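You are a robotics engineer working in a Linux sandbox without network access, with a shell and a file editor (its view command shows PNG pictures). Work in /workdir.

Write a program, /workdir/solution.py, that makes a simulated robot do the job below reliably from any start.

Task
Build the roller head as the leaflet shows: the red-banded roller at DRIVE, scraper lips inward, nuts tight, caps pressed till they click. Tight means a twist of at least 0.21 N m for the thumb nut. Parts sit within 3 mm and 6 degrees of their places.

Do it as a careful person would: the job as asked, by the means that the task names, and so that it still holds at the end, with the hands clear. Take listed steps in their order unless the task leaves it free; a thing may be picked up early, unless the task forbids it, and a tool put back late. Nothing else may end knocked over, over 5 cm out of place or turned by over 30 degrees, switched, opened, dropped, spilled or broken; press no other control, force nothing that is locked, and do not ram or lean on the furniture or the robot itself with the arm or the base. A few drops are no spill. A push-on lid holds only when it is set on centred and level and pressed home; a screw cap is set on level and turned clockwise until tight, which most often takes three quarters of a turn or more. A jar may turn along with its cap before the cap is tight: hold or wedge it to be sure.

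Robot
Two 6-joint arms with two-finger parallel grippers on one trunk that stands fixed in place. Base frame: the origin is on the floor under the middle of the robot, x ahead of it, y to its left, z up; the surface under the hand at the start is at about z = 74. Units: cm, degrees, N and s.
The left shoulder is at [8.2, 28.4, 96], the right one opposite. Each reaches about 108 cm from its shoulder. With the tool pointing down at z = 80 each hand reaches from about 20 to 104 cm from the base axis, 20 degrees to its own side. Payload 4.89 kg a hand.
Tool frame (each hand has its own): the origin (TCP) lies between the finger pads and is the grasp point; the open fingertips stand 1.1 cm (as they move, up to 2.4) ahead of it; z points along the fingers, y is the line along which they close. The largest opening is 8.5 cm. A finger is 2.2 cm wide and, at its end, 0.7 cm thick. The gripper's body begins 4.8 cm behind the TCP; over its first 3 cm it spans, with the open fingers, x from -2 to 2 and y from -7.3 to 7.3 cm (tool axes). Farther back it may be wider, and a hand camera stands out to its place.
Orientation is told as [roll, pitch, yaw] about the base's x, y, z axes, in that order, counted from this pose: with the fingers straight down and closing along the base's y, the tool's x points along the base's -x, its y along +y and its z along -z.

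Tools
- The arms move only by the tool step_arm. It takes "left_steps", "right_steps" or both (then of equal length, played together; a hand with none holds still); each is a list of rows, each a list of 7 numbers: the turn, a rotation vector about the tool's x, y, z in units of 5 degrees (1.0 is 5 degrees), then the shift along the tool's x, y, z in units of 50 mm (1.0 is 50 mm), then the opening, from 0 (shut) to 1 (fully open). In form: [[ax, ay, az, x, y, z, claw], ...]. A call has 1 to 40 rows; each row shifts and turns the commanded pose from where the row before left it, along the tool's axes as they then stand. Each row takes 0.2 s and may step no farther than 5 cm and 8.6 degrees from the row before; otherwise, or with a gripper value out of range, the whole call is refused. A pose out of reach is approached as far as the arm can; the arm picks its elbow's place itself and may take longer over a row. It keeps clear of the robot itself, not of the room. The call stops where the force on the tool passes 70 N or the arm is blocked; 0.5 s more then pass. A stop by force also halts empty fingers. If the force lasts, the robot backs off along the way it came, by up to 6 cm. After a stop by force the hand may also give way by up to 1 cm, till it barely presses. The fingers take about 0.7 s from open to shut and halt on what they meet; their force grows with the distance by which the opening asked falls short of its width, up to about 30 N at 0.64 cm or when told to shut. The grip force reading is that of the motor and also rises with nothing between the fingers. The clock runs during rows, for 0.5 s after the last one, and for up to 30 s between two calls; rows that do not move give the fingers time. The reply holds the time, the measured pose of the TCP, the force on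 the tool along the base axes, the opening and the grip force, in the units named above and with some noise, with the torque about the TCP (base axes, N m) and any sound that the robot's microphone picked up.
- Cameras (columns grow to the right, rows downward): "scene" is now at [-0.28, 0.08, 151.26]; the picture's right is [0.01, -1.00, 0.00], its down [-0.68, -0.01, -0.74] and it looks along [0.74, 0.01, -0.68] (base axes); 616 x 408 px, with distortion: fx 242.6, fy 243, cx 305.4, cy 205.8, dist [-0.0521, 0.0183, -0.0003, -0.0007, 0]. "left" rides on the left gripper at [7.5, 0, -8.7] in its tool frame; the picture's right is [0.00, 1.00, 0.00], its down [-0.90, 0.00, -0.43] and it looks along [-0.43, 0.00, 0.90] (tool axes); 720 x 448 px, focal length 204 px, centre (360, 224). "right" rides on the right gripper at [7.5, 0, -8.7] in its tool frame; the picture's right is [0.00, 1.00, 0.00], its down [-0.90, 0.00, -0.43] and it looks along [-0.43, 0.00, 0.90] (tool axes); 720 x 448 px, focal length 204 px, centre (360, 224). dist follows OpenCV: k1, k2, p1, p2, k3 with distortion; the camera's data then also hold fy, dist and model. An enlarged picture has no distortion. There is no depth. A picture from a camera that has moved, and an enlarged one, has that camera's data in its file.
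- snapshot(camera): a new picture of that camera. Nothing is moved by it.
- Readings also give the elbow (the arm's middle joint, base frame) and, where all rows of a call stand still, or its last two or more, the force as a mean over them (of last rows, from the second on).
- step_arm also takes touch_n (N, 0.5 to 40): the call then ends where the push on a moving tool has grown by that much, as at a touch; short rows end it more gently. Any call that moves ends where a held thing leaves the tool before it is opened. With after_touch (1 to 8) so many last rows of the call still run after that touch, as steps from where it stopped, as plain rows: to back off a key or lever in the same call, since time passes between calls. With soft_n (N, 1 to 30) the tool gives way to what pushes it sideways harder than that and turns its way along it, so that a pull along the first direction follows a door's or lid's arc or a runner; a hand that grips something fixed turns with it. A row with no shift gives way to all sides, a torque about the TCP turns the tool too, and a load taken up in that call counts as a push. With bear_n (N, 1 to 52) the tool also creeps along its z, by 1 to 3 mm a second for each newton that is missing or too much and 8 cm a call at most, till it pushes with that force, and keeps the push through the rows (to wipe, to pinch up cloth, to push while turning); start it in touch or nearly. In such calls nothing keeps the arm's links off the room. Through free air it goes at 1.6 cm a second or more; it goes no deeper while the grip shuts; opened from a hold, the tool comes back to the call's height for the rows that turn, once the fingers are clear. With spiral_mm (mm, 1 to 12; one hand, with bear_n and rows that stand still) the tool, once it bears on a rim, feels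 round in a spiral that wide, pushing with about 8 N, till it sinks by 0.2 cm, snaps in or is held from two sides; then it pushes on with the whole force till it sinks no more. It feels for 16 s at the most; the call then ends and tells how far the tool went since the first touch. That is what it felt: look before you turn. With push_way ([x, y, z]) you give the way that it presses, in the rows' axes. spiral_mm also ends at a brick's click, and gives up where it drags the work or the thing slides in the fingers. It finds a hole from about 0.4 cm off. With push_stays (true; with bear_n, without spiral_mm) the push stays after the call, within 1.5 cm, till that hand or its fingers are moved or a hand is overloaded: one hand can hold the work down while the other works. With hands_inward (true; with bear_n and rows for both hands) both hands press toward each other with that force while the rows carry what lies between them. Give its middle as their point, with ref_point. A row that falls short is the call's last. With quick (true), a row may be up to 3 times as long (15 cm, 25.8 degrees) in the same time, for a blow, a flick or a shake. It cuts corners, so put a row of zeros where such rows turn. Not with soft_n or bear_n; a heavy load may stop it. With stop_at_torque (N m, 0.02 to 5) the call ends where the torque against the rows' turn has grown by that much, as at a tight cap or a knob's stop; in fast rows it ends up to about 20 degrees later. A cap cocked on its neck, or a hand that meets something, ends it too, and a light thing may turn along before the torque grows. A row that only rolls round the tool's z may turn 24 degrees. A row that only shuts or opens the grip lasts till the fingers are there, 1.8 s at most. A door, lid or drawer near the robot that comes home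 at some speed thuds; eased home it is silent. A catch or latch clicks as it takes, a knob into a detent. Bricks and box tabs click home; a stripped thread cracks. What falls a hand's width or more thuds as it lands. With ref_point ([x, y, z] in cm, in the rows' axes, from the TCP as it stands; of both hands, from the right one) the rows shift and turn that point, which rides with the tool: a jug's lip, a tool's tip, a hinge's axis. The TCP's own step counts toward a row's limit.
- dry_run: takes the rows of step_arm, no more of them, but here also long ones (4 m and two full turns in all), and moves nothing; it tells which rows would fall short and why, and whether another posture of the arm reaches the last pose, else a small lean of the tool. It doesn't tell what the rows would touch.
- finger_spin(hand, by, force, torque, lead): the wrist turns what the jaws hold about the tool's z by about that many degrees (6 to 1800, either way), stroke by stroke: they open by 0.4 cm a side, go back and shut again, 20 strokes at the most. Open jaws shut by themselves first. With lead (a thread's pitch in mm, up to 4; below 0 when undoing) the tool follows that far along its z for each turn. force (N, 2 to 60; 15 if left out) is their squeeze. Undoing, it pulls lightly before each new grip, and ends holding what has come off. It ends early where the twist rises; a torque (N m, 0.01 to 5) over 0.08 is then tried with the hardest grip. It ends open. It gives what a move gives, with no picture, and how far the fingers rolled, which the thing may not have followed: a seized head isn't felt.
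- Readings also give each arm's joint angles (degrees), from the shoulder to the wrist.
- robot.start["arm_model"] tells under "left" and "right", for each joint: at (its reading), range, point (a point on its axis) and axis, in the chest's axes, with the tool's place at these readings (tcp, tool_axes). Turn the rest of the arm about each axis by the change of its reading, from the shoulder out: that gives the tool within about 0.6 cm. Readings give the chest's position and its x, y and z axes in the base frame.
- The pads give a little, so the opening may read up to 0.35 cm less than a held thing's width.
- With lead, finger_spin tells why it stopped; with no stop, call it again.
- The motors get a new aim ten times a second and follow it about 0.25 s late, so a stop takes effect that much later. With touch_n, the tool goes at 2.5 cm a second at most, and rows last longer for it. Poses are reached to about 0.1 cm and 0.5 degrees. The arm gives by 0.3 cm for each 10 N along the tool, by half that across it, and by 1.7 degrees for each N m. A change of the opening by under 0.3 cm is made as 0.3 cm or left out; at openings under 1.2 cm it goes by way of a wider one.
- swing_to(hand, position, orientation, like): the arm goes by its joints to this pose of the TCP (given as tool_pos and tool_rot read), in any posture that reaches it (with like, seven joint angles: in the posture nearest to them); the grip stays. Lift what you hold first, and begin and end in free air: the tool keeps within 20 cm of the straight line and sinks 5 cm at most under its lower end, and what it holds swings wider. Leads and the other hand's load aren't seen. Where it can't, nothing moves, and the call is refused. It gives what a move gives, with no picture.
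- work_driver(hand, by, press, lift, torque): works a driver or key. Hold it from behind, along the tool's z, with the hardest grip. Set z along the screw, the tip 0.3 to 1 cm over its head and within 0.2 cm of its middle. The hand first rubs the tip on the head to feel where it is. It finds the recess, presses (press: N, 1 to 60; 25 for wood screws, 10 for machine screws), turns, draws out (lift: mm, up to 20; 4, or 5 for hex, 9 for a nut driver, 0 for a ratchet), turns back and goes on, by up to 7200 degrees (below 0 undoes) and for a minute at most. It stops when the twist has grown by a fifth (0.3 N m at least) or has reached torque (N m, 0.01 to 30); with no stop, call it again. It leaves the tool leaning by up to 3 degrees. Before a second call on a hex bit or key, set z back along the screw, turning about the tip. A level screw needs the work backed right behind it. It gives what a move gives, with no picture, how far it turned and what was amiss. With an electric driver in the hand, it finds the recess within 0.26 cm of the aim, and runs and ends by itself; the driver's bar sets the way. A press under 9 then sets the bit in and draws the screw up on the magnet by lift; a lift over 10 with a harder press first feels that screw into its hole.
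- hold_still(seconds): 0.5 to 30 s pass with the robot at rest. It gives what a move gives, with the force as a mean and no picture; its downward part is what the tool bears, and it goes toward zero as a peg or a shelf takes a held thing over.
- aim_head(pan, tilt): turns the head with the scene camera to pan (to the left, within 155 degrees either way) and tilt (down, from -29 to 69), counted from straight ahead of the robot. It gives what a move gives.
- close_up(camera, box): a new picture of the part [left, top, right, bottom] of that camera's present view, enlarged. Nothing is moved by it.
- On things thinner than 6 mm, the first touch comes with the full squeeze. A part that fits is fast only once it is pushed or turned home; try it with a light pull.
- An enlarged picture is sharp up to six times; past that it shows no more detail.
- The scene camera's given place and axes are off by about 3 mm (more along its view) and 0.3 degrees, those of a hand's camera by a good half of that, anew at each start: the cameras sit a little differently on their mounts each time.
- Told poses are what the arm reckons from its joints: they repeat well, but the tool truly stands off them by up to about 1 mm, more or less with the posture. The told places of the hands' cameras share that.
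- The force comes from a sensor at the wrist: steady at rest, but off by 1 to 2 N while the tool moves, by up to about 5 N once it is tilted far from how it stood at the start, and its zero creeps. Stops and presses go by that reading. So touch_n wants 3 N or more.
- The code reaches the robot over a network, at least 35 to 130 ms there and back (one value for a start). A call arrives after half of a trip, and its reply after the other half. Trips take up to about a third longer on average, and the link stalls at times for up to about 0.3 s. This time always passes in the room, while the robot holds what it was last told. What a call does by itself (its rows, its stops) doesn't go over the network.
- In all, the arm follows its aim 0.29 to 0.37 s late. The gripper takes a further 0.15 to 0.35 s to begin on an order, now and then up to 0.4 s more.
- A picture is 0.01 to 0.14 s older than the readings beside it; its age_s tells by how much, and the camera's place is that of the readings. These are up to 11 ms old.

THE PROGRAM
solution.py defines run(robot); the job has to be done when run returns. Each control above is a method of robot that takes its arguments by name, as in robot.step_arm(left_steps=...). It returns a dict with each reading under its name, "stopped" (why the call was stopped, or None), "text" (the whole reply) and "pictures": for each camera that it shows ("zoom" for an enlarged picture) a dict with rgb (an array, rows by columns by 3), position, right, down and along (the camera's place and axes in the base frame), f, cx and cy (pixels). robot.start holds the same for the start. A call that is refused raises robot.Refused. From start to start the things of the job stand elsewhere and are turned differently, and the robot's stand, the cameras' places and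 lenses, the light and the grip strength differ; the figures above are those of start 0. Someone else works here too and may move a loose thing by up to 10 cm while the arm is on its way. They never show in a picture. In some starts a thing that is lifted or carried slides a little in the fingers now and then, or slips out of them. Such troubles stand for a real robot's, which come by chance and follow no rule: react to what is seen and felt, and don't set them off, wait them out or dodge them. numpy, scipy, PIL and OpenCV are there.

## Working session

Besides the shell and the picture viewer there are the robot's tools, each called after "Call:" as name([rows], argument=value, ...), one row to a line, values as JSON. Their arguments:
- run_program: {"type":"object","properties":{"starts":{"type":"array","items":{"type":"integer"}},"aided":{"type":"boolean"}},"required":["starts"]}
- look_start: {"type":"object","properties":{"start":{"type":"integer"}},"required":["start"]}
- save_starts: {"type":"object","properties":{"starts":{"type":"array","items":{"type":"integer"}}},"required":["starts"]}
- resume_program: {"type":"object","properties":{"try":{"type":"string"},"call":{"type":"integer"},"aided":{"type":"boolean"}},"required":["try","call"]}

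Start 0 reads:
t: 0.0
left_tool_pos: [61.58, 37.28, 109.15]
left_tool_rot: [0.0, 0.0, 0.0]
left_contact_force: [0.0, 0.0, 0.0]
left_ft_torque: [0.0, 0.0, 0.0]
left_opening: 8.52
left_grip_force: 0.1
left_joint angles: [-9.1, 7.1, 0.0, 90.0, 97.1, 90.0, -9.0]
left_elbow: [11.31, 42.11, 138.2]
right_tool_pos: [64.04, -17.97, 102.41]
right_tool_rot: [0.0, 0.0, 0.0]
right_contact_force: [0.0, 0.0, 0.0]
right_ft_torque: [0.0, 0.0, 0.0]
right_opening: 8.52
right_grip_force: 0.0
right_joint angles: [10.2, 18.4, 0.0, 86.0, 104.4, 90.0, 10.2]
right_elbow: [19.09, -38.9, 136.3]
chest position: [-0.02, -0.0, 96.02]
chest axes: [[1.0, 0.0, 0.0], [0.0, 1.0, 0.0], [0.0, 0.0, 1.0]]
head pan, tilt: [0.6, 42.5]
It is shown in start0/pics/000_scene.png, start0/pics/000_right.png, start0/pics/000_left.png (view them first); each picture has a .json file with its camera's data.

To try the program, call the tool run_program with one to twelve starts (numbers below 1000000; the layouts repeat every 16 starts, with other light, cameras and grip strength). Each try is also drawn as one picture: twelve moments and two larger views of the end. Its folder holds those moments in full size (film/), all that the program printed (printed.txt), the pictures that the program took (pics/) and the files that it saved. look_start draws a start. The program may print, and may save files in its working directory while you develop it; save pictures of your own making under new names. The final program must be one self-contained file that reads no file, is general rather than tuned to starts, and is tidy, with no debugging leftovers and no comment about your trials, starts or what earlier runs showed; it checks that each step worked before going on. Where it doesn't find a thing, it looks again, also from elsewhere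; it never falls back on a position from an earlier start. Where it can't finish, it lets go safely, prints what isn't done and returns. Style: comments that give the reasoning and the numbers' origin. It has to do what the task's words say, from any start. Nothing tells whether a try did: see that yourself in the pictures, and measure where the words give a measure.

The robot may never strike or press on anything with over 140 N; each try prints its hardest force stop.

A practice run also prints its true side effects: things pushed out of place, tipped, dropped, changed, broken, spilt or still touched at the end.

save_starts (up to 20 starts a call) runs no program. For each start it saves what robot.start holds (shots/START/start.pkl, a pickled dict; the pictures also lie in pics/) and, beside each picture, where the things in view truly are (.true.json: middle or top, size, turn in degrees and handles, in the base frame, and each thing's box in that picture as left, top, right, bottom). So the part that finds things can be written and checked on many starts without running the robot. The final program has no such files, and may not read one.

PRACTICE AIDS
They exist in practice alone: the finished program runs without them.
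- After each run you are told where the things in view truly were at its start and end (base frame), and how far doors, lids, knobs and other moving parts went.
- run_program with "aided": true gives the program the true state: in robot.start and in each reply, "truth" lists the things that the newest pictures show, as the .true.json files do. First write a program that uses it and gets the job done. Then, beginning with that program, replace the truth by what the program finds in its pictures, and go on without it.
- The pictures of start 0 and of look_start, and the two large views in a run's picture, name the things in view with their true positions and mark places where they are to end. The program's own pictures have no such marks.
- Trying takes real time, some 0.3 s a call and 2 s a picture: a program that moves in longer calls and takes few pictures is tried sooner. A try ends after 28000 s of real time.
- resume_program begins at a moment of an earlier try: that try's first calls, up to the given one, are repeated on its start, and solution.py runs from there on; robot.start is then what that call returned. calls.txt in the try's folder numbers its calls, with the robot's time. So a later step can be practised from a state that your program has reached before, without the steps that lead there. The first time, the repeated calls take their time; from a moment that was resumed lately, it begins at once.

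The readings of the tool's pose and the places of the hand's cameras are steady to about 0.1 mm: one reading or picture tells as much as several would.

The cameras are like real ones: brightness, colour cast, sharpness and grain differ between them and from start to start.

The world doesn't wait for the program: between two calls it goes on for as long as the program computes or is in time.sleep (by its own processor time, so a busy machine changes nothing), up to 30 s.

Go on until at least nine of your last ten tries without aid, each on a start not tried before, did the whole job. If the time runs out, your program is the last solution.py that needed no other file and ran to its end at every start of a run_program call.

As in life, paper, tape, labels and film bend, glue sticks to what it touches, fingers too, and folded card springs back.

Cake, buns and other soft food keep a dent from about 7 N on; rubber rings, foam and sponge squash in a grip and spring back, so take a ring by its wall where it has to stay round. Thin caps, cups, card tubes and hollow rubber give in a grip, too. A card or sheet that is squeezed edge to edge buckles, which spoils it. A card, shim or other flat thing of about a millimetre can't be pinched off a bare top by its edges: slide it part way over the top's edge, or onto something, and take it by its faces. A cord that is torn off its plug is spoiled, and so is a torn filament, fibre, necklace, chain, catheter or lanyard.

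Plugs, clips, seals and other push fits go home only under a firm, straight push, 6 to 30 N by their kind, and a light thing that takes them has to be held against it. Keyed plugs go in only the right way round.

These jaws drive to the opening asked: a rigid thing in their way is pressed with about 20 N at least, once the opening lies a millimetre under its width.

```bash
cd /workdir; ls -laR . | head -50; cat start0/pics/*.json; nproc; free -g; python3 -c "import cv2, scipy, numpy; print(cv2.__version__, scipy.__version__, numpy.__version__)"; pip list 2>/dev/null
```

```text
.:
total 16
drwxr-xr-x  4 agent agent 4096 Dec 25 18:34 .
drwxr-xr-x 22 root  root  4096 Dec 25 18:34 ..
drwxr-xr-x  2 agent agent 4096 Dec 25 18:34 pics
drwxr-xr-x  3 agent agent 4096 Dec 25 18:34 start0

./pics:
total 8
drwxr-xr-x 2 agent agent 4096 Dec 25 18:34 .
drwxr-xr-x 4 agent agent 4096 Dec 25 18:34 ..

./start0:
total 12
drwxr-xr-x 3 agent agent 4096 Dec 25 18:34 .
drwxr-xr-x 4 agent agent 4096 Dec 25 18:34 ..
drwxr-xr-x 2 agent agent 4096 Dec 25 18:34 pics

./start0/pics:
total 1184
drwxr-xr-x 2 agent agent   4096 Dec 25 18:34 .
drwxr-xr-x 3 agent agent   4096 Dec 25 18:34 ..
-rw-r--r-- 1 agent agent    194 Jan  1  1970 000_left.json
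-rw-r--r-- 1 agent agent 468933 Jan  1  1970 000_left.png
-rw-r--r-- 1 agent agent    190 Jan  1  1970 000_right.json
-rw-r--r-- 1 agent agent 373960 Jan  1  1970 000_right.png
-rw-r--r-- 1 agent agent    272 Jan  1  1970 000_scene.json
-rw-r--r-- 1 agent agent 341629 Jan  1  1970 000_scene.png
{"position": [54.0, 37.28, 117.94], "right": [-0.0014, 1.0, -0.0012], "down": [0.9023, 0.0018, 0.4312], "along": [0.4312, -0.0005, -0.9023], "f": 204.0, "cx": 360.0, "cy": 224.0, "age_s": 0.028}{"position": [56.58, -17.89, 111.06], "right": [-0.0004, 1.0, -0.0], "down": [0.9024, 0.0004, 0.431], "along": [0.431, 0.0002, -0.9024], "f": 204.0, "cx": 360.0, "cy": 224.0, "age_s": 0.033}{"position": [-0.28, 0.08, 151.26], "right": [0.0097, -1.0, 0.0], "down": [-0.6751, -0.0066, -0.7377], "along": [0.7376, 0.0072, -0.6751], "f": 242.6, "cx": 305.4, "cy": 205.8, "fy": 243.0, "dist": [-0.0521, 0.0183, -0.0003, -0.0007, 0], "model": "radial", "age_s": 0.022}2
               total        used        free      shared  buff/cache   available
Mem:               3           0           3           0           0           3
Swap:              0           0           0
4.12.0 1.16.1 2.3.5
```

View /workdir/start0/pics/000_scene.png

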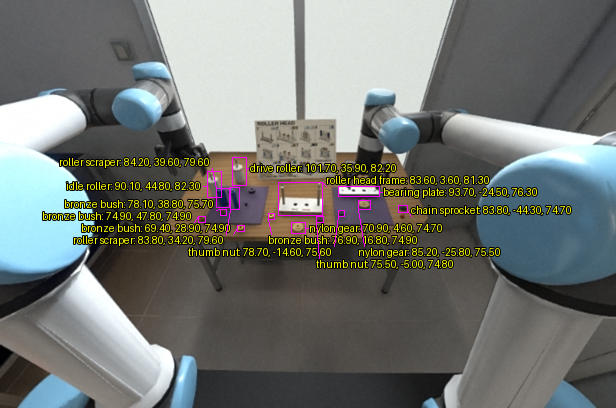

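View /workdir/start0/pics/000_right.png

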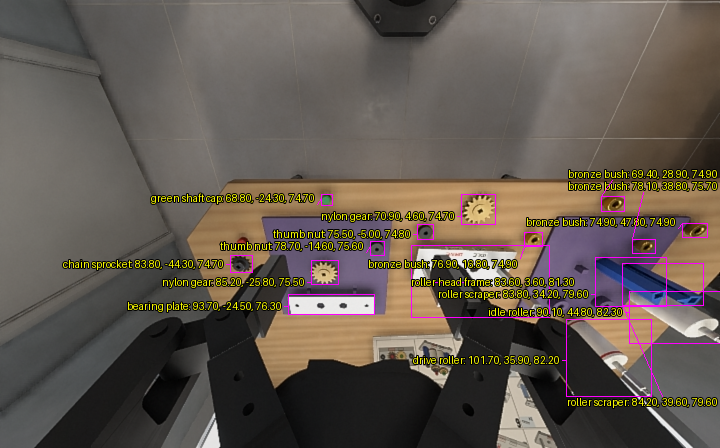

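View /workdir/start0/pics/000_left.png

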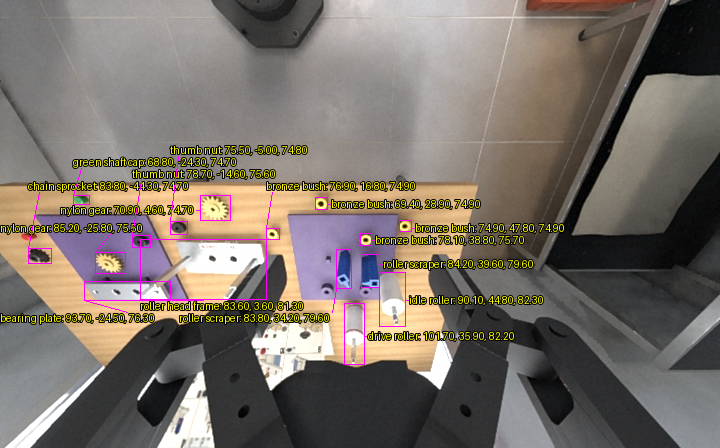

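Call:
save_starts(starts=[0,1,2,3,4,5,6,7,8,9,10,11,12,13,14,15])

```text
shots/0: start.pkl, pics/000_scene.true.json, pics/000_right.true.json, pics/000_left.true.json
shots/1: start.pkl, pics/000_scene.true.json, pics/000_right.true.json, pics/000_left.true.json
shots/2: start.pkl, pics/000_scene.true.json, pics/000_right.true.json, pics/000_left.true.json
shots/3: start.pkl, pics/000_scene.true.json, pics/000_right.true.json, pics/000_left.true.json
shots/4: start.pkl, pics/000_scene.true.json, pics/000_right.true.json, pics/000_left.true.json
shots/5: start.pkl, pics/000_scene.true.json, pics/000_right.true.json, pics/000_left.true.json
shots/6: start.pkl, pics/000_scene.true.json, pics/000_right.true.json, pics/000_left.true.json
shots/7: start.pkl, pics/000_scene.true.json, pics/000_right.true.json, pics/000_left.true.json
shots/8: start.pkl, pics/000_scene.true.json, pics/000_right.true.json, pics/000_left.true.json
shots/9: start.pkl, pics/000_scene.true.json, pics/000_right.true.json, pics/000_left.true.json
shots/10: start.pkl, pics/000_scene.true.json, pics/000_right.true.json, pics/000_left.true.json
shots/11: start.pkl, pics/000_scene.true.json, pics/000_right.true.json, pics/000_left.true.json
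shots/12: start.pkl, pics/000_scene.true.json, pics/000_right.true.json, pics/000_left.true.json
shots/13: start.pkl, pics/000_scene.true.json, pics/000_right.true.json, pics/000_left.true.json
shots/14: start.pkl, pics/000_scene.true.json, pics/000_right.true.json, pics/000_left.true.json
shots/15: start.pkl, pics/000_scene.true.json, pics/000_right.true.json, pics/000_left.true.json
```

```bash
cd /workdir; cat > solution.py <<'E'
import numpy as np
def run(robot):
    s=robot.start
    print({k:(v if k not in('pictures',) else list(v)) for k,v in s.items()})
    r=robot.close_up(camera='scene',box=[245,112,345,182])
    print(r['text'], {k:(v if k!='rgb' else v.shape) for k,v in r['pictures']['zoom'].items()})
    r=robot.close_up(camera='scene',box=[190,150,300,240])
    r=robot.close_up(camera='scene',box=[310,160,420,240])
    r=robot.close_up(camera='scene',box=[260,170,340,240])
    r=robot.close_up(camera='left',box=[300,190,420,370])
    r=robot.close_up(camera='right',box=[220,180,400,330])
E
```

```text
(no output)
```

Call:
run_program(starts=[0], aided=true)

```text
start 0: the program ran to its end; ended at 0 s after 6 calls; force stops 0; side effects: none; picture: runs/002_start0/film.png
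truly, at the start (base frame, cm): roller head frame middle [83.6, 3.6, 81.3], turned -92.0 degrees; bronze bush middle [74.9, 47.8, 74.9], turned -94.0 degrees; bronze bush middle [76.9, 16.8, 74.9], turned -173.0 degrees; bronze bush middle [78.1, 38.8, 75.7], turned 80.0 degrees; bronze bush middle [69.4, 28.9, 74.9], turned -98.0 degrees; idle roller middle [90.1, 44.8, 82.3], turned 27.0 degrees; roller scraper middle [84.2, 39.6, 79.6], turned -90.0 degrees; nylon gear middle [70.9, 4.6, 74.7], turned 125.0 degrees; drive roller middle [101.7, 35.9, 82.2], turned 124.0 degrees; roller scraper middle [83.8, 34.2, 79.6], turned 28.0 degrees; nylon gear middle [85.2, -25.8, 75.5], turned -80.0 degrees; bearing plate middle [93.7, -24.5, 76.3], turned -90.0 degrees; chain sprocket middle [83.8, -44.3, 74.7], turned 35.0 degrees; thumb nut middle [78.7, -14.6, 75.6], turned -32.0 degrees; green shaft cap middle [68.8, -24.3, 74.7], turned 66.0 degrees; thumb nut middle [75.5, -5.0, 74.8], turned 2.0 degrees
truly, at the end (base frame, cm): roller head frame middle [83.6, 3.6, 81.3], turned -92.0 degrees; bronze bush middle [74.9, 47.8, 74.9], turned -94.0 degrees; bronze bush middle [76.9, 16.8, 74.9], turned -173.0 degrees; bronze bush middle [78.1, 38.8, 75.7], turned 80.0 degrees; bronze bush middle [69.4, 28.9, 74.9], turned -98.0 degrees; idle roller middle [90.1, 44.8, 82.3], turned 27.0 degrees; roller scraper middle [84.2, 39.6, 79.6], turned -90.0 degrees; nylon gear middle [70.9, 4.6, 74.7], turned 125.0 degrees; drive roller middle [101.7, 35.9, 82.2], turned 124.0 degrees; roller scraper middle [83.8, 34.2, 79.6], turned 28.0 degrees; nylon gear middle [85.2, -25.8, 75.5], turned -80.0 degrees; bearing plate middle [93.7, -24.5, 76.3], turned -90.0 degrees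; chain sprocket middle [83.8, -44.3, 74.7], turned 35.0 degrees; thumb nut middle [78.7, -14.6, 75.6], turned -32.0 degrees; green shaft cap middle [68.8, -24.3, 74.7], turned 66.0 degrees; thumb nut middle [75.5, -5.0, 74.8], turned 2.0 degrees
: [5.8, 5.8, 1.4], 'yaw': -80.0, 'tilt': 0, 'foot_top_z': [74.8, 76.2]}, {'name': 'bearing plate', 'centre': [93.7, -24.5, 76.3], 'size': [19.4, 5.4, 1.0], 'yaw': -90.0, 'tilt': 0, 'foot_top_z': [75.8, 76.8]}, {'name': 'chain sprocket', 'centre': [83.8, -44.3, 74.7], 'size': [4.3, 4.3, 1.4], 'yaw': 35.0, 'tilt': 0, 'foot_top_z': [74.0, 75.4]}, {'name': 'thumb nut', 'centre': [78.7, -14.6, 75.6], 'size': [2.8, 2.7, 1.6], 'yaw': -32.0, 'tilt': 0, 'foot_top_z': [74.8, 76.4]}, {'name': 'green shaft cap', 'centre': [68.8, -24.3, 74.7], 'size': [1.8, 1.8, 1.4], 'yaw': 66.0, 'tilt': 0, 'foot_top_z': [74.0, 75.4]}, {'name': 'thumb nut', 'centre': [75.5, -5.0, 74.8], 'size': [2.8, 2.7, 1.6], 'yaw': 2.0, 'tilt': 0, 'foot_top_z': [74.0, 75.6]}], 'pictures': ['scene', 'right', 'left'], 'arm_model': {'left': {'at': [-9.05, 7.08, 0.0, 89.98, 97.06, 89.96, -9.01], 'range': [[-170.0, 170.0], [-95.0, 112.0], [0.0, 0.0], [2.0, 164.0], [-66.0, 273.0], [-170.0, 170.0], [-175.0, 175.0]], 'point': [[6.0, 42.0, 0.0], [8.17, 28.37, 0.0], [8.17, 28.37, 0.0], [11.29, 42.13, 42.18], [49.7, 48.26, 37.36], [51.7, 35.71, 37.36], [61.58, 37.28, 27.36]], 'axis': [[0.0, 0.0, -1.0], [-0.1574, 0.9875, 0.0], [0.0, 0.0, 0.0], [-0.1574, 0.9875, 0.0], [0.1574, -0.9875, 0.0], [0.9875, 0.1574, -0.0001], [-0.0001, 0.0007, 1.0]], 'slides': [False, False, False, False, False, False, False], 'tcp': [61.58, 37.27, 13.15], 'tool_axes': [[-1.0, -0.0007, -0.0001], [-0.0007, 1.0, -0.0007], [0.0001, -0.0007, -1.0]]}, 'right': {'at': [10.18, 18.37, 0.0, 86.0, 104.37, 89.99, 10.2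], 'range': [[-170.0, 170.0], [-95.0, 112.0], [0.0, 0.0], [2.0, 164.0], [-66.0, 273.0], [-170.0, 170.0], [-175.0, 175.0]], 'point': [[6.0, -42.0, 0.0], [3.56, -28.42, 0.0], [3.56, -28.42, 0.0], [19.06, -38.94, 40.33], [56.43, -32.23, 30.61], [54.19, -19.73, 30.61], [64.03, -17.96, 20.61]], 'axis': [[0.0, 0.0, 1.0], [-0.1768, 0.9842, 0.0], [0.0, 0.0, 0.0], [-0.1768, 0.9842, 0.0], [0.1768, -0.9842, 0.0], [-0.9842, -0.1768, -0.0001], [0.0, 0.0001, -1.0]], 'slides': [False, False, False, False, False, False, False], 'tcp': [64.03, -17.96, 6.4], 'tool_axes': [[-1.0, 0.0003, 0.0], [0.0003, 1.0, 0.0001], [0.0, 0.0001, -1.0]]}}}
5.80 times; it has an f, cx and cy of its own {'position': array([-2.8000e-01,  8.0000e-02,  1.5126e+02]), 'right': array([ 0.0097, -1.    ,  0.    ]), 'down': array([-0.6751, -0.0066, -0.7377]), 'along': array([ 0.7376,  0.0072, -0.6751]), 'f': 1407.9, 'cx': 368.9, 'cy': 548.8, 'age_s': 0.039, 'rgb': (411, 616, 3)}
```

```bash
cd /workdir; ls -R runs | head -60; cat runs/002_start0/printed.txt | head -c 7000; echo; cat runs/002_start0/calls.txt; cat shots/0/pics/000_scene.true.json
```

```text
runs:
002_start0

runs/002_start0:
calls.txt
film
film.png
pics
printed.txt
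solution.py

runs/002_start0/film:
00_0s.png
01_0s.png
02_0s.png
03_0s.png
04_0s.png
05_0s.png
06_0s.png
07_0s.png
08_0s.png
09_0s.png
10_0s.png
11_0s.png

runs/002_start0/pics:
000_left.json
000_left.png
000_right.json
000_right.png
000_scene.json
000_scene.png
001_zoom.json
001_zoom.png
002_zoom.json
002_zoom.png
003_zoom.json
003_zoom.png
004_zoom.json
004_zoom.png
005_zoom.json
005_zoom.png
006_zoom.json
006_zoom.png
{'stopped': None, 'text': 't: 0.0\nleft_tool_pos: [61.58, 37.28, 109.15]\nleft_tool_rot: [0.0, 0.0, 0.0]\nleft_contact_force: [0.0, 0.0, 0.0]\nleft_ft_torque: [0.0, 0.0, 0.0]\nleft_opening: 8.52\nleft_grip_force: 0.1\nleft_joint angles: [-9.1, 7.1, 0.0, 90.0, 97.1, 90.0, -9.0]\nleft_elbow: [11.31, 42.11, 138.2]\nright_tool_pos: [64.04, -17.97, 102.41]\nright_tool_rot: [0.0, 0.0, 0.0]\nright_contact_force: [0.0, 0.0, 0.0]\nright_ft_torque: [0.0, 0.0, 0.0]\nright_opening: 8.52\nright_grip_force: 0.0\nright_joint angles: [10.2, 18.4, 0.0, 86.0, 104.4, 90.0, 10.2]\nright_elbow: [19.09, -38.9, 136.3]\nchest position: [-0.02, -0.0, 96.02]\nchest axes: [[1.0, 0.0, 0.0], [0.0, 1.0, 0.0], [0.0, 0.0, 1.0]]\nhead pan, tilt: [0.6, 42.5]', 't': 0.0, 'left_tool_pos': [61.58, 37.28, 109.15], 'left_tool_rot': [0.0, 0.0, 0.0], 'left_contact_force': [0.0, 0.0, 0.0], 'left_ft_torque': [0.0, 0.0, 0.0], 'left_opening': 8.52, 'left_grip_force': 0.1, 'left_joint angles': [-9.1, 7.1, 0.0, 90.0, 97.1, 90.0, -9.0], 'left_elbow': [11.31, 42.11, 138.2], 'right_tool_pos': [64.04, -17.97, 102.41], 'right_tool_rot': [0.0, 0.0, 0.0], 'right_contact_force': [0.0, 0.0, 0.0], 'right_ft_torque': [0.0, 0.0, 0.0], 'right_opening': 8.52, 'right_grip_force': 0.0, 'right_joint angles': [10.2, 18.4, 0.0, 86.0, 104.4, 90.0, 10.2], 'right_elbow': [19.09, -38.9, 136.3], 'chest position': [-0.02, -0.0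, 96.02], 'chest axes': [[1.0, 0.0, 0.0], [0.0, 1.0, 0.0], [0.0, 0.0, 1.0]], 'head pan, tilt': [0.6, 42.5], 'truth': [{'name': 'roller head frame', 'centre': [83.6, 3.6, 81.3], 'size': [20.0, 9.0, 14.6], 'yaw': -92.0, 'tilt': 0, 'foot_top_z': [74.0, 88.6]}, {'name': 'bronze bush', 'centre': [74.9, 47.8, 74.9], 'size': [2.6, 2.6, 1.8], 'yaw': -94.0, 'tilt': 0, 'foot_top_z': [74.0, 75.8]}, {'name': 'bronze bush', 'centre': [76.9, 16.8, 74.9], 'size': [2.6, 2.6, 1.8], 'yaw': -173.0, 'tilt': 0, 'foot_top_z': [74.0, 75.8]}, {'name': 'bronze bush', 'centre': [78.1, 38.8, 75.7], 'size': [2.6, 2.6, 1.8], 'yaw': 80.0, 'tilt': 0, 'foot_top_z': [74.8, 76.6]}, {'name': 'bronze bush', 'centre': [69.4, 28.9, 74.9], 'size': [2.6, 2.6, 1.8], 'yaw': -98.0, 'tilt': 0, 'foot_top_z': [74.0, 75.8]}, {'name': 'idle roller', 'centre': [90.1, 44.8, 82.3], 'size': [5.0, 5.0, 15.0], 'yaw': 27.0, 'tilt': 0, 'foot_top_z': [74.8, 89.8]}, {'name': 'roller scraper', 'centre': [84.2, 39.6, 79.6], 'size': [3.8, 2.0, 9.6], 'yaw': -90.0, 'tilt': 0, 'foot_top_z': [74.8, 84.4]}, {'name': 'nylon gear', 'centre': [70.9, 4.6, 74.7], 'size': [5.8, 5.8, 1.4], 'yaw': 125.0, 'tilt': 0, 'foot_top_z': [74.0, 75.4]}, {'name': 'drive roller', 'centre': [101.7, 35.9, 82.2], 'size': [5.0, 5.0, 16.4], 'yaw': 124.0, 'tilt': 0, 'foot_top_z': [74.0, 90.4]}, {'name': 'roller scraper', 'centre': [83.8, 34.2, 79.6], 'size': [3.8, 2.0, 9.6], 'yaw': 28.0, 'tilt': 0, 'foot_top_z': [74.8, 84.4]}, {'name': 'nylon gear', 'centre': [85.2, -25.8, 75.5], 'size': [5.8, 5.8, 1.4], 'yaw': -80.0, 'tilt': 0, 'foot_top_z': [74.8, 76.2]}, {'name': 'bearing plate', 'centre': [93.7, -24.5, 76.3], 'size': [19.4, 5.4, 1.0], 'yaw': -90.0, 'tilt': 0, 'foot_top_z': [75.8, 76.8]}, {'name': 'chain sprocket', 'centre': [83.8, -44.3, 74.7], 'size': [4.3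, 4.3, 1.4], 'yaw': 35.0, 'tilt': 0, 'foot_top_z': [74.0, 75.4]}, {'name': 'thumb nut', 'centre': [78.7, -14.6, 75.6], 'size': [2.8, 2.7, 1.6], 'yaw': -32.0, 'tilt': 0, 'foot_top_z': [74.8, 76.4]}, {'name': 'green shaft cap', 'centre': [68.8, -24.3, 74.7], 'size': [1.8, 1.8, 1.4], 'yaw': 66.0, 'tilt': 0, 'foot_top_z': [74.0, 75.4]}, {'name': 'thumb nut', 'centre': [75.5, -5.0, 74.8], 'size': [2.8, 2.7, 1.6], 'yaw': 2.0, 'tilt': 0, 'foot_top_z': [74.0, 75.6]}], 'pictures': ['scene', 'right', 'left'], 'arm_model': {'left': {'at': [-9.05, 7.08, 0.0, 89.98, 97.06, 89.96, -9.01], 'range': [[-170.0, 170.0], [-95.0, 112.0], [0.0, 0.0], [2.0, 164.0], [-66.0, 273.0], [-170.0, 170.0], [-175.0, 175.0]], 'point': [[6.0, 42.0, 0.0], [8.17, 28.37, 0.0], [8.17, 28.37, 0.0], [11.29, 42.13, 42.18], [49.7, 48.26, 37.36], [51.7, 35.71, 37.36], [61.58, 37.28, 27.36]], 'axis': [[0.0, 0.0, -1.0], [-0.1574, 0.9875, 0.0], [0.0, 0.0, 0.0], [-0.1574, 0.9875, 0.0], [0.1574, -0.9875, 0.0], [0.9875, 0.1574, -0.0001], [-0.0001, 0.0007, 1.0]], 'slides': [False, False, False, False, False, False, False], 'tcp': [61.58, 37.27, 13.15], 'tool_axes': [[-1.0, -0.0007, -0.0001], [-0.0007, 1.0, -0.0007], [0.0001, -0.0007, -1.0]]}, 'right': {'at': [10.18, 18.37, 0.0, 86.0, 104.37, 89.99, 10.2], 'range': [[-170.0, 170.0], [-95.0, 112.0], [0.0, 0.0], [2.0, 164.0], [-66.0, 273.0], [-170.0, 170.0], [-175.0, 175.0]], 'point': [[6.0, -42.0, 0.0], [3.56, -28.42, 0.0], [3.56, -28.42, 0.0], [19.06, -38.94, 40.33], [56.43, -32.23, 30.61], [54.19, -19.73, 30.61], [64.03, -17.96, 20.61]], 'axis': [[0.0, 0.0, 1.0], [-0.1768, 0.9842, 0.0], [0.0, 0.0, 0.0], [-0.1768, 0.9842, 0.0], [0.1768, -0.9842, 0.0], [-0.9842, -0.1768, -0.0001], [0.0, 0.0001, -1.0]], 'slides': [False, False, False, False, False, False, False], 'tcp': [64.03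, -17.96, 6.4], 'tool_axes': [[-1.0, 0.0003, 0.0], [0.0003, 1.0, 0.0001], [0.0, 0.0001, -1.0]]}}}
5.80 times; it has an f, cx and cy of its own {'position': array([-2.8000e-01,  8.0000e-02,  1.5126e+02]), 'right': array([ 0.0097, -1.    ,  0.    ]), 'down': array([-0.6751, -0.0066, -0.7377]), 'along': array([ 0.7376,  0.0072, -0.6751]), 'f': 1407.9, 'cx': 368.9, 'cy': 548.8, 'age_s': 0.039, 'rgb': (411, 616, 3)}

1 0.1 s close_up
2 0.1 s close_up
3 0.2 s close_up
4 0.3 s close_up
5 0.3 s close_up
6 0.4 s close_up
{"time_s": 0.0, "things": [{"name": "roller head frame", "centre": [83.6, 3.6, 81.3], "size": [20.0, 9.0, 14.6], "yaw": -92.0, "tilt": 0, "foot_top_z": [74.0, 88.6], "box": [278, 182, 322, 215]}, {"name": "bronze bush", "centre": [74.9, 47.8, 74.9], "size": [2.6, 2.6, 1.8], "yaw": -94.0, "tilt": 0, "foot_top_z": [74.0, 75.8], "box": [198, 216, 205, 222]}, {"name": "bronze bush", "centre": [76.9, 16.8, 74.9], "size": [2.6, 2.6, 1.8], "yaw": -173.0, "tilt": 0, "foot_top_z": [74.0, 75.8], "box": [268, 213, 274, 219]}, {"name": "bronze bush", "centre": [78.1, 38.8, 75.7], "size": [2.6, 2.6, 1.8], "yaw": 80.0, "tilt": 0, "foot_top_z": [74.8, 76.6], "box": [220, 209, 226, 215]}, {"name": "bronze bush", "centre": [69.4, 28.9, 74.9], "size": [2.6, 2.6, 1.8], "yaw": -98.0, "tilt": 0, "foot_top_z": [74.0, 75.8], "box": [237, 225, 244, 231]}, {"name": "idle roller", "centre": [90.1, 44.8, 82.3], "size": [5.0, 5.0, 15.0], "yaw": 27.0, "tilt": 0, "foot_top_z": [74.8, 89.8], "box": [207, 171, 221, 197]}, {"name": "roller scraper", "centre": [84.2, 39.6, 79.6], "size": [3.8, 2.0, 9.6], "yaw": -90.0, "tilt": 0, "foot_top_z": [74.8, 84.4], "box": [216, 188, 229, 207]}, {"name": "nylon gear", "centre": [70.9, 4.6, 74.7], "size": [5.8, 5.8, 1.4], "yaw": 125.0, "tilt": 0, "foot_top_z":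 [74.0, 75.4], "box": [291, 222, 305, 233]}, {"name": "drive roller", "centre": [101.7, 35.9, 82.2], "size": [5.0, 5.0, 16.4], "yaw": 124.0, "tilt": 0, "foot_top_z": [74.0, 90.4], "box": [232, 157, 246, 185]}, {"name": "roller scraper", "centre": [83.8, 34.2, 79.6], "size": [3.8, 2.0, 9.6], "yaw": 28.0, "tilt": 0, "foot_top_z": [74.8, 84.4], "box": [230, 187, 239, 209]}, {"name": "nylon gear", "centre": [85.2, -25.8, 75.5], "size": [5.8, 5.8, 1.4], "yaw": -80.0, "tilt": 0, "foot_top_z": [74.8, 76.2], "box": [358, 200, 370, 209]}, {"name": "bearing plate", "centre": [93.7, -24.5, 76.3], "size": [19.4, 5.4, 1.0], "yaw": -90.0, "tilt": 0, "foot_top_z": [75.8, 76.8], "box": [338, 186, 379, 196]}, {"name": "chain sprocket", "centre": [83.8, -44.3, 74.7], "size": [4.3, 4.3, 1.4], "yaw": 35.0, "tilt": 0, "foot_top_z": [74.0, 75.4], "box": [398, 205, 407, 212]}, {"name": "thumb nut", "centre": [78.7, -14.6, 75.6], "size": [2.8, 2.7, 1.6], "yaw": -32.0, "tilt": 0, "foot_top_z": [74.8, 76.4], "box": [338, 210, 344, 216]}, {"name": "green shaft cap", "centre": [68.8, -24.3, 74.7], "size": [1.8, 1.8, 1.4], "yaw": 66.0, "tilt": 0, "foot_top_z": [74.0, 75.4]}, {"name": "thumb nut", "centre": [75.5, -5.0, 74.8], "size": [2.8, 2.7, 1.6], "yaw": 2.0, "tilt": 0, "foot_top_z": [74.0, 75.6], "box": [316, 216, 323, 222]}]}
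```

View /workdir/runs/002_start0/pics/001_zoom.png

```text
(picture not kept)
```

View /workdir/runs/002_start0/pics/002_zoom.png

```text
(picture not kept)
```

View /workdir/runs/002_start0/pics/003_zoom.png

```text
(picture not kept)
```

View /workdir/runs/002_start0/pics/004_zoom.png

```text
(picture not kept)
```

View /workdir/runs/002_start0/film.png

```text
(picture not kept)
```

```bash
cd /workdir; mkdir -p dev; cat > dev/lay.py <<'E'
import pickle,json,glob,cv2,numpy as np
ims=[]
for s in range(16):
    d=pickle.load(open(f'shots/{s}/start.pkl','rb'))
    T={}
    for c in('scene','left','right'):
        for t in json.load(open(f'shots/{s}/pics/000_{c}.true.json'))['things']:
            T[(t['name'],tuple(t['centre']))]=t
    print('---',s,d['left_tool_pos'],d['right_tool_pos'],d['chest position'],d['head pan, tilt'],len(T))
    print('; '.join(f"{t['name'].split()[0][:5]}.{t['name'].split()[-1][:5]} {t['centre'][0]:.0f},{t['centre'][1]:.0f},{t['foot_top_z'][0]} y{t['yaw']:.0f}"+(f" TILT{t['tilt']}" if t['tilt'] else '') for k,t in sorted(T.items())))
    im=d['pictures']['scene']['rgb'][100:280,150:470]
    ims.append(cv2.resize(im,None,fx=1.5,fy=1.5,interpolation=cv2.INTER_CUBIC))
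g=np.vstack([np.hstack(ims[i*4:i*4+4]) for i in range(4)])
cv2.imwrite('dev/lay.png',g[...,::-1])
E
python3 dev/lay.py
```

```text
--- 0 [61.58, 37.28, 109.15] [64.04, -17.97, 102.41] [-0.02, -0.0, 96.02] [0.6, 42.5] 16
beari.plate 94,-24,75.8 y-90; bronz.bush 69,29,74.0 y-98; bronz.bush 75,48,74.0 y-94; bronz.bush 77,17,74.0 y-173; bronz.bush 78,39,74.8 y80; chain.sproc 84,-44,74.0 y35; drive.rolle 102,36,74.0 y124; green.cap 69,-24,74.0 y66; idle.rolle 90,45,74.8 y27; nylon.gear 71,5,74.0 y125; nylon.gear 85,-26,74.8 y-80; rolle.frame 84,4,74.0 y-92; rolle.scrap 84,34,74.8 y28; rolle.scrap 84,40,74.8 y-90; thumb.nut 76,-5,74.0 y2; thumb.nut 79,-15,74.8 y-32
--- 1 [69.6, 34.03, 105.31] [51.75, -21.45, 109.36] [0.01, -0.01, 96.01] [-2.0, 42.9] 16
beari.plate 89,-30,75.8 y-90; bronz.bush 69,46,74.0 y46; bronz.bush 84,19,74.8 y-75; bronz.bush 85,50,74.0 y-127; bronz.bush 88,44,74.0 y21; chain.sproc 64,-40,74.0 y-51; drive.rolle 99,28,74.0 y30; green.cap 72,-29,74.8 y-45; idle.rolle 93,45,72.6 y-14 TILT96; nylon.gear 79,-30,74.8 y-90; nylon.gear 102,-34,74.0 y97; rolle.frame 77,-2,74.0 y-168; rolle.scrap 79,35,74.8 y79; rolle.scrap 80,23,74.8 y-92; thumb.nut 66,-28,74.0 y56; thumb.nut 75,-13,74.0 y138
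--- 2 [52.31, 20.18, 110.18] [64.74, -28.77, 108.03] [0.0, 0.0, 96.02] [-2.4, 43.6] 16
beari.plate 89,-30,75.8 y-90; bronz.bush 64,33,74.0 y7; bronz.bush 76,21,74.8 y-143; bronz.bush 77,37,74.8 y-96; bronz.bush 98,31,74.0 y-111; chain.sproc 70,-40,74.8 y9; drive.rolle 97,16,73.5 y-173 TILT90; green.cap 64,-31,74.0 y102; idle.rolle 96,42,74.0 y-109; nylon.gear 78,-34,74.8 y-11; nylon.gear 89,-51,74.0 y154; rolle.frame 77,0,74.0 y151; rolle.scrap 76,31,74.8 y89; rolle.scrap 79,44,74.0 y22; thumb.nut 63,-23,74.0 y-53; thumb.nut 73,-12,74.0 y37
--- 3 [51.67, 21.78, 105.11] [63.87, -35.23, 100.19] [0.0, -0.0, 96.0] [-7.4, 42.4] 16
beari.plate 89,-40,75.8 y-90; bronz.bush 64,-1,74.0 y52; bronz.bush 73,19,74.8 y120; bronz.bush 76,6,74.8 y-68; bronz.bush 80,32,74.0 y101; chain.sproc 84,-55,74.0 y160; drive.rolle 93,-7,73.5 y-166 TILT90; green.cap 74,-41,74.8 y18; idle.rolle 97,17,74.0 y180; nylon.gear 81,-41,74.8 y-75; nylon.gear 92,-24,73.9 y115 TILT9; rolle.frame 81,-13,74.0 y-176; rolle.scrap 84,13,74.8 y113; rolle.scrap 85,28,74.8 y-78; thumb.nut 64,-32,74.0 y-66; thumb.nut 65,-21,74.0 y174
--- 4 [60.48, 22.7, 103.32] [65.82, -30.46, 109.06] [-0.01, -0.01, 96.01] [-10.3, 36.8] 16
beari.plate 89,-40,75.8 y-90; bronz.bush 66,1,74.0 y10; bronz.bush 67,-6,74.0 y14; bronz.bush 87,31,74.8 y-68; bronz.bush 89,3,74.0 y155; chain.sproc 68,-18,74.0 y58; drive.rolle 89,14,75.0 y-90; green.cap 68,-46,74.8 y-73; idle.rolle 97,21,74.0 y-135; nylon.gear 79,-40,74.8 y-90; nylon.gear 86,-18,74.0 y115; rolle.frame 82,-8,74.0 y0; rolle.scrap 78,29,74.8 y-113; rolle.scrap 81,13,74.8 y128; thumb.nut 63,-26,74.0 y-128; thumb.nut 64,-39,74.0 y-113
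--- 5 [56.97, 43.52, 107.3] [59.05, -10.34, 107.38] [0.0, -0.02, 96.0] [7.5, 42.0] 16
beari.plate 91,-22,75.8 y-92; bronz.bush 67,19,74.0 y8; bronz.bush 71,57,74.0 y-60; bronz.bush 93,14,74.0 y-142; chain.sproc 83,-32,74.8 y104; drive.rolle 101,39,73.0 y-65 TILT90; green.cap 74,-22,74.8 y0; idle.rolle 93,48,74.8 y-90; nylon.gear 81,-22,74.8 y-92; nylon.gear 93,-1,74.0 y-80; red.cap 75,-33,74.8 y169; rolle.frame 79,9,74.0 y73; rolle.scrap 76,43,74.8 y23; rolle.scrap 83,47,74.8 y-84; thumb.nut 65,-7,74.0 y-170; thumb.nut 70,-19,74.8 y162
--- 6 [40.59, 59.82, 102.07] [54.58, -23.97, 104.5] [0.01, 0.01, 96.0] [-2.8, 42.4] 16
beari.plate 94,-34,75.8 y-90; bronz.bush 69,12,74.0 y22; bronz.bush 70,20,74.0 y93; bronz.bush 98,38,74.0 y14; bronz.bush 110,30,74.0 y-48; chain.sproc 87,-50,74.0 y90; drive.rolle 104,26,74.0 y-93; green.cap 76,-37,74.8 y-169; idle.rolle 94,29,75.0 y-90; nylon.gear 75,3,74.0 y-130; nylon.gear 85,-32,74.8 y33; rolle.frame 90,-8,74.0 y-59; rolle.scrap 83,36,74.8 y59; rolle.scrap 84,19,74.8 y-90; thumb.nut 75,-9,74.0 y98; thumb.nut 77,-28,74.8 y-48
--- 7 [51.46, 22.19, 105.08] [53.03, -18.34, 108.92] [-0.01, -0.0, 95.99] [-3.5, 43.6] 16
beari.plate 89,-37,75.8 y-88; bronz.bush 64,13,74.0 y39; bronz.bush 65,24,74.0 y87; bronz.bush 66,36,74.0 y-36; bronz.bush 96,3,74.0 y83; chain.sproc 71,-51,73.8 y-26 TILT16; drive.rolle 102,30,73.0 y20 TILT90; green.cap 62,-31,74.0 y75; idle.rolle 107,39,73.5 y-58 TILT90; nylon.gear 70,1,74.0 y116; nylon.gear 79,-38,74.8 y-88; rolle.frame 82,-4,74.0 y-89; rolle.scrap 79,28,74.8 y-143; rolle.scrap 86,35,74.8 y83; thumb.nut 68,-10,74.0 y-179; thumb.nut 70,-35,74.8 y-88
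--- 8 [68.13, 34.85, 104.66] [61.75, -32.02, 105.55] [0.01, -0.0, 96.0] [-4.7, 41.2] 16
beari.plate 95,-38,75.8 y-86; bronz.bush 72,-1,74.0 y-138; bronz.bush 73,-8,74.0 y-24; bronz.bush 94,34,74.8 y-42; bronz.bush 96,20,74.8 y-59; chain.sproc 97,-8,74.0 y-128; drive.rolle 95,11,74.0 y-41; green.cap 81,-43,74.8 y173; idle.rolle 104,25,74.0 y-87; nylon.gear 71,-16,74.0 y107; nylon.gear 84,-34,74.8 y36; rolle.frame 87,-6,74.0 y-90; rolle.scrap 85,35,74.8 y-58; rolle.scrap 87,21,74.8 y-79; thumb.nut 69,-34,74.0 y-6; thumb.nut 79,-20,74.0 y-129
--- 9 [58.15, 23.22, 101.46] [53.61, -16.4, 105.14] [0.02, 0.01, 96.01] [-1.8, 38.2] 16
beari.plate 89,-30,75.8 y-90; bronz.bush 67,-7,74.0 y80; bronz.bush 68,45,74.0 y-35; bronz.bush 71,9,74.0 y57; bronz.bush 75,-1,74.0 y-71; chain.sproc 102,-29,74.0 y-7; drive.rolle 98,26,74.0 y107; green.cap 64,-31,74.0 y95; idle.rolle 95,33,74.0 y-175; nylon.gear 75,-50,74.0 y-82; nylon.gear 77,-34,74.8 y-87; rolle.frame 86,-1,74.0 y84; rolle.scrap 77,39,74.8 y18; rolle.scrap 83,29,74.8 y-50; thumb.nut 65,-22,74.0 y-127; thumb.nut 74,-17,74.8 y146
--- 10 [53.23, 17.54, 106.52] [53.26, -17.53, 108.78] [0.01, 0.0, 95.99] [-5.3, 43.0] 16
beari.plate 92,-30,75.8 y-89; bronz.bush 64,27,74.0 y38; bronz.bush 66,15,74.0 y12; bronz.bush 69,10,74.0 y-178; bronz.bush 97,9,74.0 y82; chain.sproc 76,-51,74.0 y55; drive.rolle 94,22,74.8 y-24; green.cap 66,-34,74.0 y-161; idle.rolle 94,39,74.8 y-56; nylon.gear 68,0,74.0 y-178; nylon.gear 82,-31,74.8 y-89; rolle.frame 84,-5,74.0 y46; rolle.scrap 78,30,74.8 y-88; rolle.scrap 88,40,74.8 y-75; thumb.nut 67,-6,74.0 y-50; thumb.nut 73,-26,74.8 y-14
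--- 11 [65.2, 32.81, 101.15] [60.31, -17.7, 107.59] [-0.01, 0.0, 96.0] [-0.8, 41.9] 16
beari.plate 89,-24,75.8 y-90; bronz.bush 74,43,74.8 y38; bronz.bush 89,13,74.0 y-110; bronz.bush 89,33,74.8 y-130; bronz.bush 99,30,74.0 y118; chain.sproc 69,-5,74.0 y147; drive.rolle 84,15,72.9 y134 TILT96; green.cap 68,-26,74.8 y-124; idle.rolle 99,39,74.0 y43; nylon.gear 76,-40,73.9 y82 TILT8; nylon.gear 80,-29,74.8 y60; rolle.frame 84,1,74.0 y-8; rolle.scrap 79,29,74.8 y-90; rolle.scrap 81,44,74.8 y-134; thumb.nut 63,-13,74.0 y-92; thumb.nut 80,-10,74.0 y-121
--- 12 [60.4, 47.78, 106.81] [53.79, -15.79, 104.51] [0.01, 0.02, 95.98] [9.9, 42.3] 16
beari.plate 94,-20,75.8 y-90; bronz.bush 70,29,74.0 y69; bronz.bush 73,21,74.0 y-154; bronz.bush 79,58,74.0 y67; bronz.bush 96,56,74.0 y-113; chain.sproc 84,-12,74.8 y34; drive.rolle 95,29,74.8 y-26; green.cap 70,-24,74.0 y-46; idle.rolle 102,44,74.0 y81; nylon.gear 81,-23,74.8 y115; nylon.gear 101,-23,74.0 y-96 TILT9; rolle.frame 84,8,74.0 y-158; rolle.scrap 88,40,74.8 y-4; rolle.scrap 90,56,74.0 y-13 TILT90; thumb.nut 70,-1,74.0 y49; thumb.nut 71,-20,73.5 y161 TILT31
--- 13 [67.62, 35.74, 101.55] [59.78, -16.52, 107.78] [-0.01, 0.02, 95.99] [8.5, 43.3] 16
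beari.plate 102,-22,75.8 y-91; bronz.bush 81,20,74.0 y-9; bronz.bush 85,51,74.8 y7; bronz.bush 95,51,74.8 y38; chain.sproc 76,-24,74.0 y-83; drive.rolle 80,28,73.8 y106 TILT90; green.cap 86,-26,74.8 y166; idle.rolle 95,30,73.8 y17 TILT90; nylon.gear 80,-12,73.8 y30 TILT13; nylon.gear 94,-23,74.8 y76; red.cap 90,-30,74.8 y118; rolle.frame 87,10,74.0 y12; rolle.scrap 77,43,74.8 y178; rolle.scrap 86,39,74.8 y24; thumb.nut 77,-2,74.0 y-108; thumb.nut 82,-20,74.8 y19
--- 14 [66.9, 28.05, 104.55] [66.94, -32.91, 108.44] [0.01, -0.0, 96.01] [-5.6, 41.4] 16
beari.plate 94,-34,75.8 y-90; bronz.bush 77,-14,74.0 y-155; bronz.bush 82,38,74.0 y-76; bronz.bush 91,37,74.0 y-160 TILT180; bronz.bush 96,-10,74.0 y62; chain.sproc 92,-17,74.0 y159; drive.rolle 89,12,74.8 y109; green.cap 71,-38,73.8 y55 TILT90; idle.rolle 103,28,74.0 y-75; nylon.gear 79,-55,74.0 y-127; nylon.gear 84,-35,74.8 y-90; rolle.frame 82,-1,74.0 y-178; rolle.scrap 81,30,74.8 y-103; rolle.scrap 85,19,74.8 y-81; thumb.nut 68,-34,74.0 y66; thumb.nut 69,-9,74.0 y-118
--- 15 [62.95, 27.93, 110.02] [60.98, -19.0, 108.5] [0.0, 0.0, 96.01] [2.8, 41.2] 16
beari.plate 96,-38,75.8 y-84; bronz.bush 76,45,74.0 y49; bronz.bush 86,46,74.0 y-92; bronz.bush 97,-5,74.0 y136; bronz.bush 98,2,74.0 y10; chain.sproc 70,-7,74.0 y154; drive.rolle 86,16,74.8 y-156; green.cap 75,-40,74.8 y76; idle.rolle 95,48,73.5 y-179 TILT90; nylon.gear 74,5,74.0 y-116; nylon.gear 86,-40,74.8 y-84; rolle.frame 88,-2,74.0 y-93; rolle.scrap 80,19,74.8 y-94; rolle.scrap 80,35,74.8 y-3; thumb.nut 69,-25,74.0 y141; thumb.nut 76,-19,74.0 y-32
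```

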